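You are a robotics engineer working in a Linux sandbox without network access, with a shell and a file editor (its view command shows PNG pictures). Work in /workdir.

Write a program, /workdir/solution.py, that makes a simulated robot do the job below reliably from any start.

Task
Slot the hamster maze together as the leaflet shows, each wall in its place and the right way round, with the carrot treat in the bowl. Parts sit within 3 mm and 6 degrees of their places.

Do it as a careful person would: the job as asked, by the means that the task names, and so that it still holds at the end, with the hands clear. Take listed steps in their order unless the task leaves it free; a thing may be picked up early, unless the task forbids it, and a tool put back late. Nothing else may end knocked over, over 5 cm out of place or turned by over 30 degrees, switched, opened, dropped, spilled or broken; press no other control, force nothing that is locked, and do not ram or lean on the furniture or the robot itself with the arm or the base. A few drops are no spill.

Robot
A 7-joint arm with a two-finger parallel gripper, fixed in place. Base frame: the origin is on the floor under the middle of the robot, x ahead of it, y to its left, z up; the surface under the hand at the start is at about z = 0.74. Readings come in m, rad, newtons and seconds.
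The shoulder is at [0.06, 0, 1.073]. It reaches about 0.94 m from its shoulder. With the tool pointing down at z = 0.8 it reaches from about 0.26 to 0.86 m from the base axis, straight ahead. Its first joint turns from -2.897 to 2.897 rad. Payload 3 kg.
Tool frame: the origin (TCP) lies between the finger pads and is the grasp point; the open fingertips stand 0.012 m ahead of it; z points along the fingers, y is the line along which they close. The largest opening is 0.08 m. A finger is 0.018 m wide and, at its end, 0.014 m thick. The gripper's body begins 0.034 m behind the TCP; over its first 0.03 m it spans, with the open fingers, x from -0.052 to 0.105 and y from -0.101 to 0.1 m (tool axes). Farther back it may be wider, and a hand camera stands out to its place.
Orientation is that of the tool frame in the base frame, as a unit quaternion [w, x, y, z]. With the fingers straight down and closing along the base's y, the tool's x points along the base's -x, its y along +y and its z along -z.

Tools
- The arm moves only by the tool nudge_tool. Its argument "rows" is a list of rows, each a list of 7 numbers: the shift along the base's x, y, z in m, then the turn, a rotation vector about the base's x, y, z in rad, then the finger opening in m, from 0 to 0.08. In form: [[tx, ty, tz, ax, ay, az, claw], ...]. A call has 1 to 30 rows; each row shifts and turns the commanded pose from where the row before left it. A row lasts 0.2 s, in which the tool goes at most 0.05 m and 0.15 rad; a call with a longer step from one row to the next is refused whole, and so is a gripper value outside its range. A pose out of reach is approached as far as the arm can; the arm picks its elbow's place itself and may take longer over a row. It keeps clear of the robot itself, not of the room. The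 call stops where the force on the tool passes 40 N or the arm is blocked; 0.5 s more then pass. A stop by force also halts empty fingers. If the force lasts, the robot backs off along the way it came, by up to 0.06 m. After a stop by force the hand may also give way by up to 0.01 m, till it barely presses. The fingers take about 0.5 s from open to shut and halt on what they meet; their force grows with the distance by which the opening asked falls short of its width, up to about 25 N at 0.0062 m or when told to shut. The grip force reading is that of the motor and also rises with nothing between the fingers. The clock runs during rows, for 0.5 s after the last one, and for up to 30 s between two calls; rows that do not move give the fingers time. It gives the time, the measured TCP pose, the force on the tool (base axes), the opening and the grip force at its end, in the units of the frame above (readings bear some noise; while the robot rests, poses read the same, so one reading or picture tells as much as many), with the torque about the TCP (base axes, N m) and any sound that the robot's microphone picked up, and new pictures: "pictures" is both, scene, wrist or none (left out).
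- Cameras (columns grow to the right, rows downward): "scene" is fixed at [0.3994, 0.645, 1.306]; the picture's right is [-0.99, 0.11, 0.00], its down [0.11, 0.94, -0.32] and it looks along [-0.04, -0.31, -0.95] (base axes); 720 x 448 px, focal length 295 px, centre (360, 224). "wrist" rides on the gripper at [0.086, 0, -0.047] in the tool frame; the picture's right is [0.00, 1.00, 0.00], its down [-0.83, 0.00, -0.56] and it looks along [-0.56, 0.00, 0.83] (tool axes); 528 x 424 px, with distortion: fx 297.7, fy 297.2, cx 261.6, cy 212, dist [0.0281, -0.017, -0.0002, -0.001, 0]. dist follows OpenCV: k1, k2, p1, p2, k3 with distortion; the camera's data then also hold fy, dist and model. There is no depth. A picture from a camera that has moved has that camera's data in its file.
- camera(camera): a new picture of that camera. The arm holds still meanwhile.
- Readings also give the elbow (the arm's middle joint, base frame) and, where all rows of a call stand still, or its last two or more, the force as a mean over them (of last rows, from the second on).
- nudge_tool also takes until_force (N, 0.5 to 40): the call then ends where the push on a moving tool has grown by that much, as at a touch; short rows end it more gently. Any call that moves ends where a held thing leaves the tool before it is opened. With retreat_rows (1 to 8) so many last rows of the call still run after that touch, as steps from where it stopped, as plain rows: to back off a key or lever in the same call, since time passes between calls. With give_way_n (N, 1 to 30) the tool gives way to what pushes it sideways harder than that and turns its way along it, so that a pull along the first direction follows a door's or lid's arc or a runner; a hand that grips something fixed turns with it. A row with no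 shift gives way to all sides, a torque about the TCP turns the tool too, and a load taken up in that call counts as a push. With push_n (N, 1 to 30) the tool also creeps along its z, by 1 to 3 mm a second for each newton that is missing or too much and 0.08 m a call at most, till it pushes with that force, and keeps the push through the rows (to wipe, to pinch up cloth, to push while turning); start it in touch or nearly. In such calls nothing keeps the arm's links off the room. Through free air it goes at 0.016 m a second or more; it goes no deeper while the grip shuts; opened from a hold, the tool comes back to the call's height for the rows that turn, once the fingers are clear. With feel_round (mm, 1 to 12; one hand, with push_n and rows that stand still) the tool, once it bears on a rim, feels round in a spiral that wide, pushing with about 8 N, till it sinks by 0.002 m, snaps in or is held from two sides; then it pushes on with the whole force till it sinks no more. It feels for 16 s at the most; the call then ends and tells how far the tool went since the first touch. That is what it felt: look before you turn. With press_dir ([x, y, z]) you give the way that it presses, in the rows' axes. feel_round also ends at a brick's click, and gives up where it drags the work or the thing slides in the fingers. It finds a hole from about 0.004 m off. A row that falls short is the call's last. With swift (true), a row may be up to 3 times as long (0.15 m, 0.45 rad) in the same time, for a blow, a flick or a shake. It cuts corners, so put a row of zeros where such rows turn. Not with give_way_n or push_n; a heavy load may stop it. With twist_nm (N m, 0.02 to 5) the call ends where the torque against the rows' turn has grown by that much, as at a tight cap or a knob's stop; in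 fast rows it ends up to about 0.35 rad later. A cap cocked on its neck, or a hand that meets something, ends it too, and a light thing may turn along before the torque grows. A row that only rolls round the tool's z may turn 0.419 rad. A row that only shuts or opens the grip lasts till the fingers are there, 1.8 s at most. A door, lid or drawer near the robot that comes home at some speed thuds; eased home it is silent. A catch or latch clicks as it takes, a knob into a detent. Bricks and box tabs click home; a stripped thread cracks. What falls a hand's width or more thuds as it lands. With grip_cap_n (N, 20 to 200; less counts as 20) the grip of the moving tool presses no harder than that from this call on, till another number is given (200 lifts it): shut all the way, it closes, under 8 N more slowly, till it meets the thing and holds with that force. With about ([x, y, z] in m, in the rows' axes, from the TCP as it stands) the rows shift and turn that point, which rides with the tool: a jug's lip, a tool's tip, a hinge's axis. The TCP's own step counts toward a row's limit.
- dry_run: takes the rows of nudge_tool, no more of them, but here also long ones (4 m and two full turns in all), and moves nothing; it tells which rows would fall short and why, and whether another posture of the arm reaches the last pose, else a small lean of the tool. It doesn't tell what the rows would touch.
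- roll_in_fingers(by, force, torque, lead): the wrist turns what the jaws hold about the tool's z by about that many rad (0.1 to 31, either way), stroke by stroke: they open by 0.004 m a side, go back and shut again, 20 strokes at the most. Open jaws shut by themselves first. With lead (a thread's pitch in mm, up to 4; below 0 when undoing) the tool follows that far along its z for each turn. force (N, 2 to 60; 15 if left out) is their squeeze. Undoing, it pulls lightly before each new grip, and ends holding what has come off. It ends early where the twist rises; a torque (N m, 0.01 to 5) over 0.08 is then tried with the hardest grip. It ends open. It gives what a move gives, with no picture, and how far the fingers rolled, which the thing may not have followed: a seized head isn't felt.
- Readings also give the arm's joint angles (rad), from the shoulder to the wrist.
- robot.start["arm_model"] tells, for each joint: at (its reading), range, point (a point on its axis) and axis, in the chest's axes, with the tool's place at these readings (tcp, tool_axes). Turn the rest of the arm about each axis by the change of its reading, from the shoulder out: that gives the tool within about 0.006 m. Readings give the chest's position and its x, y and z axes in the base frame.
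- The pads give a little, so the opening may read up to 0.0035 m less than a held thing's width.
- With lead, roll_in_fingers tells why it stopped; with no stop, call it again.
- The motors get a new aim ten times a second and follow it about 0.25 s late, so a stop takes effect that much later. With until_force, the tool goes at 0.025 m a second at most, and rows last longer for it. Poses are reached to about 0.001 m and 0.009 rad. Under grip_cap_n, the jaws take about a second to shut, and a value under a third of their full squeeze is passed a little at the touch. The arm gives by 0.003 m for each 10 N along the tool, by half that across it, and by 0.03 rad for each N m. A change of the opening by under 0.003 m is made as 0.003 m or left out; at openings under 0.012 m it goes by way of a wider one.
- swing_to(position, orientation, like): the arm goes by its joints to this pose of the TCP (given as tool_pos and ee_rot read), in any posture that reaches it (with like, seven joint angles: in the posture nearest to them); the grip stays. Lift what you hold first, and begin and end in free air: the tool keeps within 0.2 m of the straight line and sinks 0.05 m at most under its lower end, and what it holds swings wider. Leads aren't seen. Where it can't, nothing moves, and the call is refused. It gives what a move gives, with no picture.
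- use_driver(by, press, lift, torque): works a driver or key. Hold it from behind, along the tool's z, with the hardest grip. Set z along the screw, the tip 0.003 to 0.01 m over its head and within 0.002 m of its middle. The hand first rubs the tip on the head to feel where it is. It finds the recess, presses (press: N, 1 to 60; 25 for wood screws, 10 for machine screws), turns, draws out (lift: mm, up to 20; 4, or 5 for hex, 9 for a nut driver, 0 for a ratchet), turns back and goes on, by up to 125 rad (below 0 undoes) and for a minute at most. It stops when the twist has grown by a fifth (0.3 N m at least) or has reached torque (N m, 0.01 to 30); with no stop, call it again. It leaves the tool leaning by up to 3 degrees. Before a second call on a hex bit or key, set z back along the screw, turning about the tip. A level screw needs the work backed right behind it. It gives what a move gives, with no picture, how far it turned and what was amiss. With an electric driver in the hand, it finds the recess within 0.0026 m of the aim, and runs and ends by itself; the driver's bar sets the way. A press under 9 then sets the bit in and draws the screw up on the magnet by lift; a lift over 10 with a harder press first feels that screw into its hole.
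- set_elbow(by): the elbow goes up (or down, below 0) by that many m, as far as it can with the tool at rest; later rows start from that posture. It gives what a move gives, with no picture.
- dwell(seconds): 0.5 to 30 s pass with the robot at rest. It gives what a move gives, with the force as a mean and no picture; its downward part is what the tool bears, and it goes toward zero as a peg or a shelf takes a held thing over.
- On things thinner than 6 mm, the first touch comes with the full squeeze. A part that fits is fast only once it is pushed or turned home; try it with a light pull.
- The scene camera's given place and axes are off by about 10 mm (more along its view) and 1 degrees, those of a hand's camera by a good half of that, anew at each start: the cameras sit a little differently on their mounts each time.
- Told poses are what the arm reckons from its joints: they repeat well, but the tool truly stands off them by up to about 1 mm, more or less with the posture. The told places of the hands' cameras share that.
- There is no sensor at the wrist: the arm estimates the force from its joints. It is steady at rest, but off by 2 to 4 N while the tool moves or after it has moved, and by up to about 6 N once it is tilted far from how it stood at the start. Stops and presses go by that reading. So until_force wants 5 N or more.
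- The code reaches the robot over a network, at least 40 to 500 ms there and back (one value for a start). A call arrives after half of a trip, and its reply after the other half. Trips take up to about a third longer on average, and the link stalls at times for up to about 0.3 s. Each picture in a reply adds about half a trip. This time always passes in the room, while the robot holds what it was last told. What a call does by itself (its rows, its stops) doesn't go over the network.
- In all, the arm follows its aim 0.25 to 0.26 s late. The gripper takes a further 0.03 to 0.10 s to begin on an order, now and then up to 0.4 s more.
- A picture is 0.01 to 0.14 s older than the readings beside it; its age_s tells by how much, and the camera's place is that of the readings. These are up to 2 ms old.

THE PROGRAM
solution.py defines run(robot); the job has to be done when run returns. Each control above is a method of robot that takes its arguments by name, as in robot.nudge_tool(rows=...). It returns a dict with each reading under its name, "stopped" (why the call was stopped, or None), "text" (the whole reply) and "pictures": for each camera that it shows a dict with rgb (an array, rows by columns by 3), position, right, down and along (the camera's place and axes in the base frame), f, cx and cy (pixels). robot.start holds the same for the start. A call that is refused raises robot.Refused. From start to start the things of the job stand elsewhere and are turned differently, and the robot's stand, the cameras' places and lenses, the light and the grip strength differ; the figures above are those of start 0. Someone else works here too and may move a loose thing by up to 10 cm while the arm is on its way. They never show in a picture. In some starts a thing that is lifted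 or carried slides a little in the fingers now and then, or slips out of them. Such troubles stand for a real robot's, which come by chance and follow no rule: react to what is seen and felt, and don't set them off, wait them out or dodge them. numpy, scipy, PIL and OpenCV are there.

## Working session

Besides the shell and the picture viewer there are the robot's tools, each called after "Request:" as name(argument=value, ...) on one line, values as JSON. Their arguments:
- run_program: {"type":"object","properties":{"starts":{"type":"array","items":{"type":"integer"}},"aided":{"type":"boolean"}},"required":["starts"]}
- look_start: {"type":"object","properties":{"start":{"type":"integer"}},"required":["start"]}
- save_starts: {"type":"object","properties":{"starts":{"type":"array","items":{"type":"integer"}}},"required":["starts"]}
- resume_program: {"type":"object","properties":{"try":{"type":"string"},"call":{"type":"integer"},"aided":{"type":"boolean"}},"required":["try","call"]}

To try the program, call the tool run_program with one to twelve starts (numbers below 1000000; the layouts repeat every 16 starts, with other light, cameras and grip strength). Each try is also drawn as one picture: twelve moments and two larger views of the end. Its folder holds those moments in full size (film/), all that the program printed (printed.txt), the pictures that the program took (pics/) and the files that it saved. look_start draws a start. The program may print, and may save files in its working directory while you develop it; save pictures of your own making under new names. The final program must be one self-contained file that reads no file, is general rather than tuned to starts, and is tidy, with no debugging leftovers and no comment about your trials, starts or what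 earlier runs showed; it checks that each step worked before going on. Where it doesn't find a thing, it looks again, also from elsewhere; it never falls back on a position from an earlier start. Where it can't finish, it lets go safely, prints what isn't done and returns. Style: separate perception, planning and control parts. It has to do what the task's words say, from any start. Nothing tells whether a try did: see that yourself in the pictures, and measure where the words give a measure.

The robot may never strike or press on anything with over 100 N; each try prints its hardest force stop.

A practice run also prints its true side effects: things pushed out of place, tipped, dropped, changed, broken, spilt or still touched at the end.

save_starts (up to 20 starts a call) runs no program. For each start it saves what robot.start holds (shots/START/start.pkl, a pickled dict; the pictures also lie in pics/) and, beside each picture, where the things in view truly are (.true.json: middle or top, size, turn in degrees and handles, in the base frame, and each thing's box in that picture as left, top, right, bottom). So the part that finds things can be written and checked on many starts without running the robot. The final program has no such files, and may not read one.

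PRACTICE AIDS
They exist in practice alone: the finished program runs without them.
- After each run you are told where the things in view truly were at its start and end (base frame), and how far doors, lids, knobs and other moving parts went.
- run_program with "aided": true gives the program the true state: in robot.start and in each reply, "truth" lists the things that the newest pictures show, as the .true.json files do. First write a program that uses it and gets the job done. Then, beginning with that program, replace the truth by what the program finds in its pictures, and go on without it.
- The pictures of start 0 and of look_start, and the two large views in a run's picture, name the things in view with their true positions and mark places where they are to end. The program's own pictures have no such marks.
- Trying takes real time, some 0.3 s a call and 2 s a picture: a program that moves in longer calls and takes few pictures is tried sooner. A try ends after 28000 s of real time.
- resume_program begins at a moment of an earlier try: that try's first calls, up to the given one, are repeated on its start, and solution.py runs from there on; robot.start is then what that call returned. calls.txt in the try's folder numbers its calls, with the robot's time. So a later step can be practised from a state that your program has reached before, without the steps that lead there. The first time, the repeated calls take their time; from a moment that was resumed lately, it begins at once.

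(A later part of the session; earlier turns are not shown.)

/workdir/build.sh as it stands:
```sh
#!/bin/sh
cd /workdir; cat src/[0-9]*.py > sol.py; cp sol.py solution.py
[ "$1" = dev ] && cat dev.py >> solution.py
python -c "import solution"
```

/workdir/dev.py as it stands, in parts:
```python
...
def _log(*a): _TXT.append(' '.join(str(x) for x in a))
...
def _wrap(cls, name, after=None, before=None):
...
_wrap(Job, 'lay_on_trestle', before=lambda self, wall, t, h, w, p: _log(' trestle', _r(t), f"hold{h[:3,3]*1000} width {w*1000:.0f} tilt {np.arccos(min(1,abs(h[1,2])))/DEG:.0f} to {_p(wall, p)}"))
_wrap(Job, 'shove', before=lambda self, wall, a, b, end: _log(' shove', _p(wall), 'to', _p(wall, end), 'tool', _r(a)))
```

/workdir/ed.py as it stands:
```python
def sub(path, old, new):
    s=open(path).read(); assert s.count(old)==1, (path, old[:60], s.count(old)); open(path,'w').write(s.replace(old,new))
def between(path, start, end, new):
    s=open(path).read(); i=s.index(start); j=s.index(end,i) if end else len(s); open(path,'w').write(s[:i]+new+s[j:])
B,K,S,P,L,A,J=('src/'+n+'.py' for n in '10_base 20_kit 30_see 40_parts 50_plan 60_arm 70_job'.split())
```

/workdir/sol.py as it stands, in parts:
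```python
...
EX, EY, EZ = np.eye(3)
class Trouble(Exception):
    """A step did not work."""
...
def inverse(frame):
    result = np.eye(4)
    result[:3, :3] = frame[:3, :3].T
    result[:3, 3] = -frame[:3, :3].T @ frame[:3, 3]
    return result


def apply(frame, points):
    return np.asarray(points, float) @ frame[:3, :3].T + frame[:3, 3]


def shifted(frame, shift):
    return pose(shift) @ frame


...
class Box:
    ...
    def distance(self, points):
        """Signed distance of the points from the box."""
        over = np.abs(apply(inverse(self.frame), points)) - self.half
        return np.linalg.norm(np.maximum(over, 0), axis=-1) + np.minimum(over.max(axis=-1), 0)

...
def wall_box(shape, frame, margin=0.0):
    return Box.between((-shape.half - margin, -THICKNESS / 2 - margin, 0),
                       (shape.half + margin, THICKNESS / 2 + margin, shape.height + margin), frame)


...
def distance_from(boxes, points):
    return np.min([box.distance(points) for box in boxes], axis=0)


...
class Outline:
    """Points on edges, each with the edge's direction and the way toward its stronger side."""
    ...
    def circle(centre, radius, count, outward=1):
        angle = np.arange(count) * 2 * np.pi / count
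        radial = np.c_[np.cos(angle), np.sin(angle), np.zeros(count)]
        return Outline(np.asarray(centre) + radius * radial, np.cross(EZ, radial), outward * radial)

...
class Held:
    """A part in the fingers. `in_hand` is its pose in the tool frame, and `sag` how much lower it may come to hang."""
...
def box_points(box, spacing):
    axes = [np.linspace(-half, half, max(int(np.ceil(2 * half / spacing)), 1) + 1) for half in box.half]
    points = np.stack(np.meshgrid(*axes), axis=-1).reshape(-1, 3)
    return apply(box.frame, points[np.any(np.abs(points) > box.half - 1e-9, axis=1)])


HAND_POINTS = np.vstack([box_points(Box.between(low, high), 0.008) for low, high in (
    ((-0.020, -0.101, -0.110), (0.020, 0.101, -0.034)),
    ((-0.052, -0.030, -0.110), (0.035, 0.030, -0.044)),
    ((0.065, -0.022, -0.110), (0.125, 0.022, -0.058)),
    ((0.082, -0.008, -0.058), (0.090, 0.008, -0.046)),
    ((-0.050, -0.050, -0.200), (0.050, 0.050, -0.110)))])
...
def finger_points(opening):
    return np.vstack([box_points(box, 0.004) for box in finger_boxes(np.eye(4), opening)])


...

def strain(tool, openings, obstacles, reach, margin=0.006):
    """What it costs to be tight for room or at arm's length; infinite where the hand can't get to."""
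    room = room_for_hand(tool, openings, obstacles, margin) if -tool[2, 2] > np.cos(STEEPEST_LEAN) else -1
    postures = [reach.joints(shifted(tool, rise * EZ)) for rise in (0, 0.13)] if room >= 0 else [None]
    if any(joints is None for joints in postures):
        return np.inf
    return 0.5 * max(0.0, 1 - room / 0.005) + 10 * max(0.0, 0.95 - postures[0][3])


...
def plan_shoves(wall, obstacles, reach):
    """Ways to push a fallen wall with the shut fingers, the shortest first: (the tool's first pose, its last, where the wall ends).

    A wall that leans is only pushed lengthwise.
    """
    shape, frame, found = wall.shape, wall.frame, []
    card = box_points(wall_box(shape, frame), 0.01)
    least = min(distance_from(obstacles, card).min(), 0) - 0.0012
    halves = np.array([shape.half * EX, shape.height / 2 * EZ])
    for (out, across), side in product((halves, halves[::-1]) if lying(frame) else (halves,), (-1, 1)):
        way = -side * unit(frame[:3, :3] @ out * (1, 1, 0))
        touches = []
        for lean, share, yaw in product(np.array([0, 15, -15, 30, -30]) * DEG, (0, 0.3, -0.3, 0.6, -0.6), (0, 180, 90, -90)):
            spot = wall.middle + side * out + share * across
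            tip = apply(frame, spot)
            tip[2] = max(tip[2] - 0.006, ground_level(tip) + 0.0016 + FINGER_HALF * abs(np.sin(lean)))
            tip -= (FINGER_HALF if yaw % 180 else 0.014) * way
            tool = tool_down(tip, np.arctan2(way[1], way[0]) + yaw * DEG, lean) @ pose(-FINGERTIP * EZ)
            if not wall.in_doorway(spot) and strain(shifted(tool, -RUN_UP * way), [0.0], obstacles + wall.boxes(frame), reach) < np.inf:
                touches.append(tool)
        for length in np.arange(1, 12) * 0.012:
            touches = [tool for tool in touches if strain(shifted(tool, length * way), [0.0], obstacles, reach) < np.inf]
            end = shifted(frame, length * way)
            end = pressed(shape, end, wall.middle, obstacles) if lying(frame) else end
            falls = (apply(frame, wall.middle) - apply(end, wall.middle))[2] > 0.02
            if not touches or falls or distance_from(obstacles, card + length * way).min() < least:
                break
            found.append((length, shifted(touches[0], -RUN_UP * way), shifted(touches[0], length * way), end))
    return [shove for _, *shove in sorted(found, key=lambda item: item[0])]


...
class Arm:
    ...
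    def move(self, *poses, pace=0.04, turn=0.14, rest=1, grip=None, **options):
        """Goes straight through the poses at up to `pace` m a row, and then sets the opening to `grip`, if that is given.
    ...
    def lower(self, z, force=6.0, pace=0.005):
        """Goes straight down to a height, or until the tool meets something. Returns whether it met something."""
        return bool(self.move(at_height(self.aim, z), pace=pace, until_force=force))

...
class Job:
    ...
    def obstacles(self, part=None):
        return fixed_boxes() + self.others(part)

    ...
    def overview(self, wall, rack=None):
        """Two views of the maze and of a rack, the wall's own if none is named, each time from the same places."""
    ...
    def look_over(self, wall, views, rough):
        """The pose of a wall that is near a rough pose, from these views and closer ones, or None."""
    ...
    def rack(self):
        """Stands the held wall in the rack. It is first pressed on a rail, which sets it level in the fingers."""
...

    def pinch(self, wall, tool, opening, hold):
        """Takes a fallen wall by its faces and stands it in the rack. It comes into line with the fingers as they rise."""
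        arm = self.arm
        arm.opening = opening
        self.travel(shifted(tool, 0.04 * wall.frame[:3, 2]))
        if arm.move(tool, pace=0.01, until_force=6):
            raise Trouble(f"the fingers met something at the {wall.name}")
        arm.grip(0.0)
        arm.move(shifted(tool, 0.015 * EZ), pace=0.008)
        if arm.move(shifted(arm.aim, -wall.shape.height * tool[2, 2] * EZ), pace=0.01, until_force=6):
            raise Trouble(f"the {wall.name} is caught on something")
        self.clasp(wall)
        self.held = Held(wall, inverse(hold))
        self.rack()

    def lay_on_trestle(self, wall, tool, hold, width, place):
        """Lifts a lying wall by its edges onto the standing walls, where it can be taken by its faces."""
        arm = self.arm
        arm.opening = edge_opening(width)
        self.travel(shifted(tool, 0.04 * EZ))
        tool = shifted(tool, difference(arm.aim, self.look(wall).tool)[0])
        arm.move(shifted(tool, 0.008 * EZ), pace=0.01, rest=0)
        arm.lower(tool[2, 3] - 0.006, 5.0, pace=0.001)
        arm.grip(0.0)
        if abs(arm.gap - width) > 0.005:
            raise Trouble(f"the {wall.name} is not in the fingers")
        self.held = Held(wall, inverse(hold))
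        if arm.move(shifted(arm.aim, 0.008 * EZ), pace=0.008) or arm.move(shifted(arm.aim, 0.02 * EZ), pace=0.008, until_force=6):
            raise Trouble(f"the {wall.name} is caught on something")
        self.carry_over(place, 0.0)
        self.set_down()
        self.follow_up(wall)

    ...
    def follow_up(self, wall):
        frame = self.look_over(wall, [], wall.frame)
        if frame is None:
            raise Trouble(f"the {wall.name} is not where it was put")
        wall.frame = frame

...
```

```bash
cd /workdir; awk '/^ pinch c\[273/,/found pic53/' runs/041_start28/log.txt | grep -v "^  pic" | sed -E 's/ +/ /g; s/ q3 [-0-9.]+//' | cut -c1-150 | head -60; echo; awk '/^ shove c\[-190/,/floor moved/' runs/041_start28/log.txt | sed -E 's/ +/ /g; s/ q3 [-0-9.]+//'| cut -c1-150
```

```text
 pinch c[273.3 -63.3 56. ] yaw 179.8 roll -90.2 pitch 0.1 TRUE c[273.4 -62.2 56.4] yaw 180 tilt 90 z[54. 58.] hold[-30. 0. 62.] roll 54
 #282 nudge t628 at[ 302.7 -125.1 57.1] off[-0.4 -0.7 1.2] [ 0. -0.3 0.1] F[-2.8 0.7 -2.9] gap 44.8 
 #283 nudge t630 at[302.8 -85.2 56.5] off[-0.4 -0.8 0.4] [ 0. -0.3 0.1] F[-1.1 0.4 -0.9] gap 44.8 
 #284 nudge t631 at[303.6 -83.8 62.4] off[0.4 0.6 6.3] [ 1.5 -0.1 -0.2] F[-3.2 0.8 8. ] gap 13.4 
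 #285 nudge t633 at[302.4 -82.2 76.1] off[-0.8 2.2 5. ] [ 1.5 -0. -0.1] F[-2.4 5.1 8.5] gap 8.0 
 #286 nudge t635 at[302.9 -85.4 119.5] off[-0.3 -1. 0.4] [ 0. -0.3 0.1] F[-2. 1.1 -3.3] gap 3.8 
 #287 nudge t636 at[303. -85.5 119.4] off[-0.2 -1.1 0.3] [ 0. -0.3 0.1] F[-2. 1.1 -3.2] gap 3.8 
 rack
 #288 nudge t641 at[-28.1 -33. 160.9] off[304.9 -49.2 72.9] [-20.1 20.6 -84.5] F[ 2.5 -0.9 -0.1] gap 3.8 
 #289 nudge t645 at[-332.6 15.6 88.2] off[ 0.4 -0.6 0.2] [0. 0.2 0.2] F[-0.2 0.1 0.4] gap 3.8 
 #290 nudge t648 at[-332.6 15.6 60.5] off[ 0.4 -0.6 12.5] [0. 0.2 0.2] F[0.3 1.1 1.6] gap 3.8 TOUCH
 #291 nudge t650 at[-332.7 16.1 60.4] off[-0.1 0.4 -0.1] [ 0.1 0.1 -0. ] F[ 2.6 -0.1 9.8] gap 3.8 
 #293 nudge t652 at[-332.3 15.9 63.6] off[ 0.4 -0.1 -0.8] [-0.1 -0.1 0. ] F[ 0.1 1.3 -1.3] gap 3.8 
 sight c[-302.7 15.6 42.5] yaw 0.3 roll 0.0 pitch -0.2 TRUE c[-303. 16.6 41.8] yaw 0 tilt 0 z[ 1. 84.]
 #295 nudge t654 at[-333. 11. 63.9] off[-0.1 -0.6 -1. ] [-0.1 -0.3 0.3] F[ 0.3 2. -1.3] gap 3.8 
 sight c[-303.6 11.1 42.7] yaw 0.3 roll 0.0 pitch -0.2 TRUE c[-303.7 11.7 41.8] yaw 0 tilt 0 z[ 1. 84.]
 #297 nudge t655 at[-332. 10.8 63.8] off[ 0.3 -0.8 -1.5] [-0. 0. 0.1] F[-0.4 1.1 -1.4] gap 3.8 
 sight c[-302.7 10.7 42.4] yaw -0.2 roll 0.1 pitch 0.3 TRUE c[-303. 11. 41.8] yaw 0 tilt 0 z[ 0. 84.]
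 #299 nudge t657 at[-332.7 11.3 64.6] off[ 0. -0.7 -1.1] [ 0. -0.1 -0.2] F[-1.3 -0.8 -1. ] gap 3.8 
 #300 nudge t660 at[-332.7 11.5 46.6] off[ 0. -0.4 4.8] [ 0. -0. 0.1] F[ 0.8 -1.1 1.5] gap 3.8 TOUCH
 sight c[-303.2 11.4 25.4] yaw -0.0 roll -0.0 pitch -0.0 TRUE c[-303.7 11.7 24.8] yaw 0 tilt 0 z[-16. 66.]
 rises [0.4 0.4]
 #302 nudge t662 at[-332.7 11.6 46.6] off[-0.1 0.1 -0. ] [-0. 0.1 0. ] F[-1.1 -0.2 -0.5] gap 13.1 
 #303 nudge t663 at[-332.5 11.5 86.4] off[ 0.2 -0.1 -0.2] [-0. 0.1 0. ] F[ 0.8 -0.1 -0.9] gap 13.1 
 #304 nudge t667 at[-303. -4.1 186.4] off[-0. 0.1 -0.8] [-0.2 0.3 0.2] F[-1.8 -0.2 -0.4] gap 13.1 
 #306 nudge t670 at[-64. -68.4 299.8] off[-0.2 -0.5 -0.8] [-0.1 0.1 -0. ] F[0.1 0. 0.7] gap 13.1 
 #308 nudge t673 at[-232. 8.5 308.2] off[-0.4 -0.4 -0.5] [ 0. 0.1 -0.2] F[ 0.1 -0.8 1.6] gap 13.1 
 overview pics 47 48
 in slot pic48 0.73 [-303.4 11. -16. ]
 take c[-303.4 11. 25. ] yaw 0.0 roll 0.0 pitch -0.0 hold [ 0. 0. 62.] lean -0 TRUE c[-303.7 11.7 24.8] yaw 0 tilt 0 z[-16. 66.]
 #310 nudge t679 at[-303.6 11.5 86.9] off[-0.3 0.5 -1.1] [-0.1 -0.1 -0.1] F[-0.5 -1.1 0.1] gap 24.0 
 #311 nudge t681 at[-303.3 10.9 45.4] off[ 0.1 -0.1 -0.6] [-0.1 -0.1 -0.1] F[ 1.1 0.6 -0.9] gap 24.0 
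 #312 nudge t682 at[-303.2 10.5 45.1] off[ 0.2 -0.5 -0.9] [ 0.1 -0. -0. ] F[0.2 0.1 1.2] gap 6.1 row 1: the force on the tool passed its limit
>> green long wall: the green long wall is not in the fingers
 #313 nudge t683 at[-303.2 10.7 45.3] off[-0. 0.1 0.2] [-0.1 0.1 -0. ] F[0.7 0. 1.1] gap 25.9 
 #314 nudge t685 at[-303.4 11.1 160.5] off[-0.2 0.5 0.5] [-0.1 0.1 -0. ] F[-0.8 0.3 -0.2] gap 25.9 
 #315 nudge t689 at[-63.6 -67.5 301. ] off[0.2 0.4 0.4] [-0.3 -0.1 -0. ] F[-0.9 -1.3 1.8] gap 25.9 
 #317 nudge t692 at[-231.2 9.4 308.8] off[0.4 0.5 0.1] [ 0.2 0. -0.1] F[ 0.8 1.1 -1. ] gap 25.9 
 overview pics 49 50
 #319 nudge t694 at[-302.4 -4.3 187.6] off[ 0.6 -0.1 0.4] [-0. 0.2 0.1] F[ 2.3 0.1 -0.4] gap 25.9 
 #321 nudge t698 at[-64.2 -67.2 300.9] off[-0.4 0.7 0.3] [-0.1 0.3 -0. ] F[ 0.5 -0.6 1.8] gap 25.9 
 #323 nudge t701 at[-231.6 9.3 309.2] off[0. 0.4 0.5] [ 0.1 -0.1 -0.3] F[ 1. 0.1 -0.6] gap 25.9 
 overview pics 52 53
 in slot pic53 0.76 [-303.1 11. -16. ]
 found pic53 c[-303.1 11. 25. ] yaw 0.0 roll 0.0 pitch -0.0 TRUE c[-303.7 11.7 24.8] yaw 0 tilt 2 z[-16. 66.]

 shove c[-190.3 -45.9 2.2] yaw 11.2 roll 90.2 pitch 0.0 to c[-185.6 -69.4 1.5] yaw 11.2 roll 89.9 pitch -0.7 tool [-168.9 20.5 6.7] [-170.3 -16.8 -45.
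 #370 nudge t796 at[-167.9 19.9 47.4] off[ 1. -0.6 0.7] [-0.3 0. -0. ] F[-2.3 0.8 -1. ] gap 0.0 
 #371 nudge t800 at[-166.8 12.2 7.2] off[-3.8 21.1 0.5] [ 0. 0. -0.1] F[-0.4 0.6 -1.3] gap 0.0 TOUCH
 #372 nudge t802 at[-166.7 12.8 46.8] off[ 0.1 0.6 -0.4] [-0. 0. 0.] F[-1.2 0.6 -1.9] gap 0.0 
 #373 nudge t806 at[-234.3 -114.5 179.5] off[-0.3 0.8 -0.5] [-0.1 0. 0.1] F[-0.9 1.3 -1.3] gap 0.0 
 #375 nudge t809 at[-109.1 -42.4 180.2] off[-0.1 0.8 0.2] [-0. 0.3 0.3] F[-0.3 0.3 0.2] gap 0.0 
 locate pic71 0.91 c[-188.4 -49.6 2.2] yaw 9.7 roll 90.0 pitch 0.0
 shove c[-188.4 -49.6 2.2] yaw 9.7 roll 90.0 pitch 0.0 to c[-186.4 -61.4 1.8] yaw 9.7 roll 89.4 pitch -0.6 tool [-165.3 16.3 6.6] [-170.9 -14.5 -45.8]
 #377 nudge t820 at[-165. 16.7 45.5] off[ 0.3 0.5 -1. ] [-0.2 -0.1 0.1] F[-0.5 1.1 -0.3] gap 0.0 
 #378 nudge t823 at[-164.3 9.3 5.7] off[-2.1 10.8 -0.8] [-0.3 0. 0.1] F[-3. 0.6 -0.3] gap 0.0 TOUCH
 #379 nudge t825 at[-163.9 10. 46.2] off[0.5 0.6 0.5] [ 0.1 -0.1 0. ] F[-1.4 1.6 -1. ] gap 0.0 
 #380 nudge t829 at[-232.5 -116. 180.8] off[0.6 1.6 0.5] [ 0. 0.1 -0. ] F[ 1.3 0.6 -1.4] gap 0.0 
 #381 nudge t830 at[-232.8 -117.9 180.8] off[ 0.2 -0.3 0.5] [-0. 0.1 0.2] F[ 0.1 1.7 -0.4] gap 0.0 
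 #383 nudge t833 at[-108.7 -45.7 180.9] off[-0.5 -0.2 0.6] [-0.1 0. 0.1] F[ 0.8 -2.2 0.4] gap 0.0 
 locate pic73 0.91 c[-187.3 -52. 2. ] yaw 8.5 roll 90.1 pitch 0.1
 shove c[-187.3 -52. 2. ] yaw 8.5 roll 90.1 pitch 0.1 to c[-185.5 -63.8 1.5] yaw 8.5 roll 89.9 pitch -0.6 tool [-162.7 13.4 6.4] [-171.3 -12.7 -45.9]
 #385 nudge t845 at[-163.1 12.4 46.7] off[-0.4 -0.9 0.3] [ 0.2 -0.3 -0. ] F[-0.8 1.1 1.2] gap 0.0 
 #386 nudge t848 at[-162.4 6.7 6.4] off[-2.3 11.1 0. ] [ 0.2 -0.3 -0. ] F[-0.6 2. -1.1] gap 0.0 TOUCH
 #387 nudge t850 at[-162.2 6.9 46.4] off[0.2 0.2 0. ] [-0. 0.1 -0.1] F[-2.8 0.6 -1.3] gap 0.0 
 #388 nudge t854 at[-231.9 -119.3 179.6] off[ 0.6 0.3 -0.4] [0.3 0. 0.3] F[-0.9 1.8 -0.3] gap 0.0 
 #390 nudge t857 at[-107.6 -47.5 179.8] off[-0.1 0.1 -0.2] [-0.1 0.2 0.2] F[ 3.2 -0.3 0.2] gap 0.0 
 locate pic75 0.86 c[-185.9 -55.5 2.1] yaw 6.5 roll 90.1 pitch 0.0
 trestle [-67.5 -20.8 14. ] [-134.3 119.8 0.2] hold[121.5 12. 20. ] width 23 tilt 0 to c[275. -62. 56.] yaw 0.0 roll 90.0 pitch -0.0
 #392 nudge t866 at[-67. -21. 54.4] off[ 0.6 -0.1 0.4] [ 0.2 0. -0.1] F[ 1.1 -0.8 0.2] gap 34.9 
 #394 nudge t868 at[-67.3 -19.8 23.8] off[0.9 0.6 2.2] [ 0.5 0. -0.1] F[ 0.2 -1.1 5.2] gap 34.9 
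 #395 nudge t870 at[-67.8 -19.4 22.8] off[ 0.5 1. 15.2] [ 1. 0.1 -0.1] F[-1.1 -0.5 0.5] gap 34.9 TOUCH
 #396 nudge t871 at[-67.8 -20.4 23.3] off[ 0. -1. 0.5] [-0.7 0. 0. ] F[-0.4 -0. 1. ] gap 0.0 
>> yellow long wall: the yellow long wall is not in the fingers
 #397 nudge t872 at[-67.8 -20.4 23.3] off[ 0. -1. 0.5] [-0.7 0. 0. ] F[-0.4 -0. 1. ] gap 19.8 
 #398 nudge t874 at[-68. -20.6 160.7] off[-0.2 -1.2 0.7] [-0.7 0. 0. ] F[ 0.4 -0.6 0.5] gap 19.8 
 #399 nudge t876 at[-63.9 -68.9 300.8] off[-0.1 -1. 0.2] [-0.9 -0.1 0.5] F[ 1.8 -0.6 0.2] gap 19.8 
 #400 nudge t877 at[-63.7 -68.1 300.9] off[ 0.1 -0.2 0.3] [-0.3 0.2 0. ] F[ 2.4 -0.7 0. ] gap 19.8 
 #402 nudge t880 at[-231.3 9.5 308.6] off[ 0.3 0.6 -0.1] [-0. 0.2 -0.4] F[ 0.5 -0.9 -0.4] gap 19.8 
 floor moved [-1.8 -7.3 0. ] [0. 0. 2.3]
```

View /workdir/runs/041_start28/film.png

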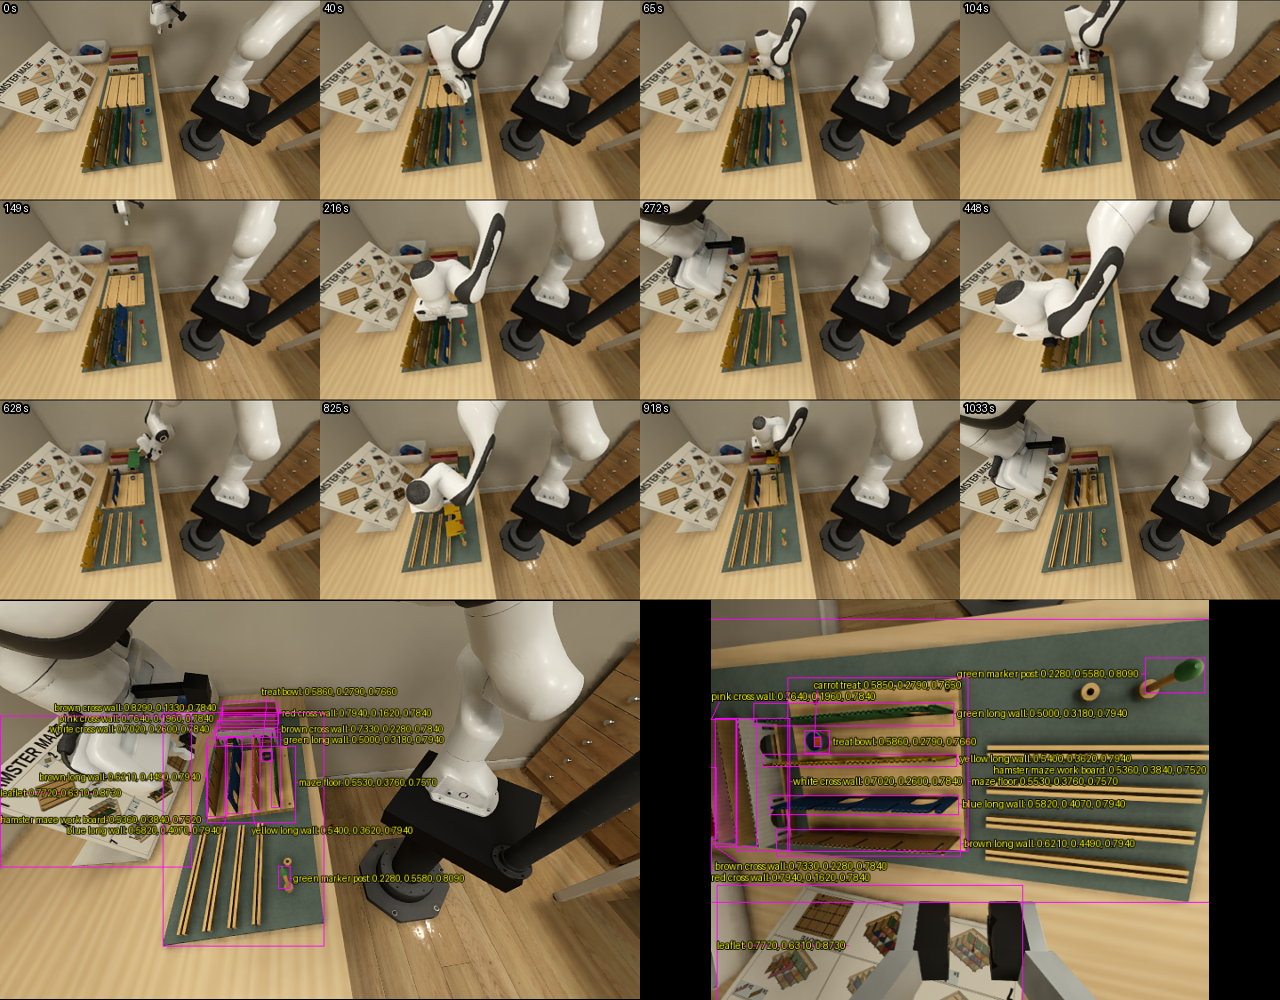

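```bash
cd /workdir; cat > e.py <<'EOF'
from ed import *
sub(L, '''    shape, frame, found = wall.shape, wall.frame, []
    card = box_points(wall_box(shape, frame), 0.01)
    least = min(distance_from(obstacles, card).min(), 0) - 0.0012
''', '''    def gaps(shift):
        return np.array([box.distance(card + shift).min() for box in obstacles])

    shape, frame, found = wall.shape, wall.frame, []
    card = box_points(wall_box(shape, frame), 0.002)
    least = np.minimum(gaps(0), 0) - 0.0009
''')
sub(L, 'distance_from(obstacles, card + length * way).min() < least:', 'np.any(gaps(length * way) < least):')
sub(L, 'def strain(', '''def way_up(tool, opening, load, obstacles):
    """The small sideways shift after which the hand and its load (a box in the tool frame) rise past everything."""
    def room(shift):
        gaps = [distance_from(obstacles, points + shift + rise * EZ).min() for rise in np.arange(0.005, 0.12, 0.015)]
        return min(*gaps, 0.005) - 0.1 * np.linalg.norm(shift)

    points = apply(tool, np.vstack([HAND_POINTS, finger_points(opening), box_points(load, 0.004)]))
    return max(0 * EZ, *Outline.circle(0 * EZ, 0.009, 8).points, key=room)


def strain(''')
sub(J, '''        self.held = Held(wall, inverse(hold))
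        self.rack()
''', '''        self.held = Held(wall, inverse(hold))
        self.lift_clear()
        self.rack()
''')
sub(J, '''        arm.move(shifted(tool, 0.008 * EZ), pace=0.01, rest=0)
        arm.lower(''', '''        if arm.move(shifted(tool, 0.008 * EZ), pace=0.01, until_force=6):
            raise Trouble(f"the fingers met something at the {wall.name}")
        arm.lower(''')
sub(J, '''        if arm.move(shifted(arm.aim, 0.008 * EZ), pace=0.008) or arm.move(shifted(arm.aim, 0.02 * EZ), pace=0.008, until_force=6):
            raise Trouble(f"the {wall.name} is caught on something")
''', '''        arm.move(shifted(arm.aim, 0.008 * EZ), pace=0.008)
        self.lift_clear()
''')
sub(J, '    def pinch(self', '''    def lift_clear(self):
        arm, wall = self.arm, self.held.part
        raised = shifted(arm.aim, 0.015 * EZ)
        aside = way_up(raised, arm.gap, wall_box(wall.shape, self.held.in_hand), self.obstacles(wall))
        if arm.move(raised, shifted(raised, aside + 0.005 * EZ), pace=0.008, until_force=6):
            raise Trouble(f"the {wall.name} is caught on something")

    def pinch(self''')
sub(J, 'frame = self.look_over(wall, [], wall.frame)', 'frame = self.look_over(wall, self.overview(wall), wall.frame)')
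sub('dev.py', "_wrap(Job, 'shove'", "_wrap(globals(), 'way_up', lambda t, r, *a: r.any() and _log(' aside', r * 1000))\n_wrap(Job, 'shove'")
EOF
python e.py; ./build.sh dev
```

```text
(no output)
```

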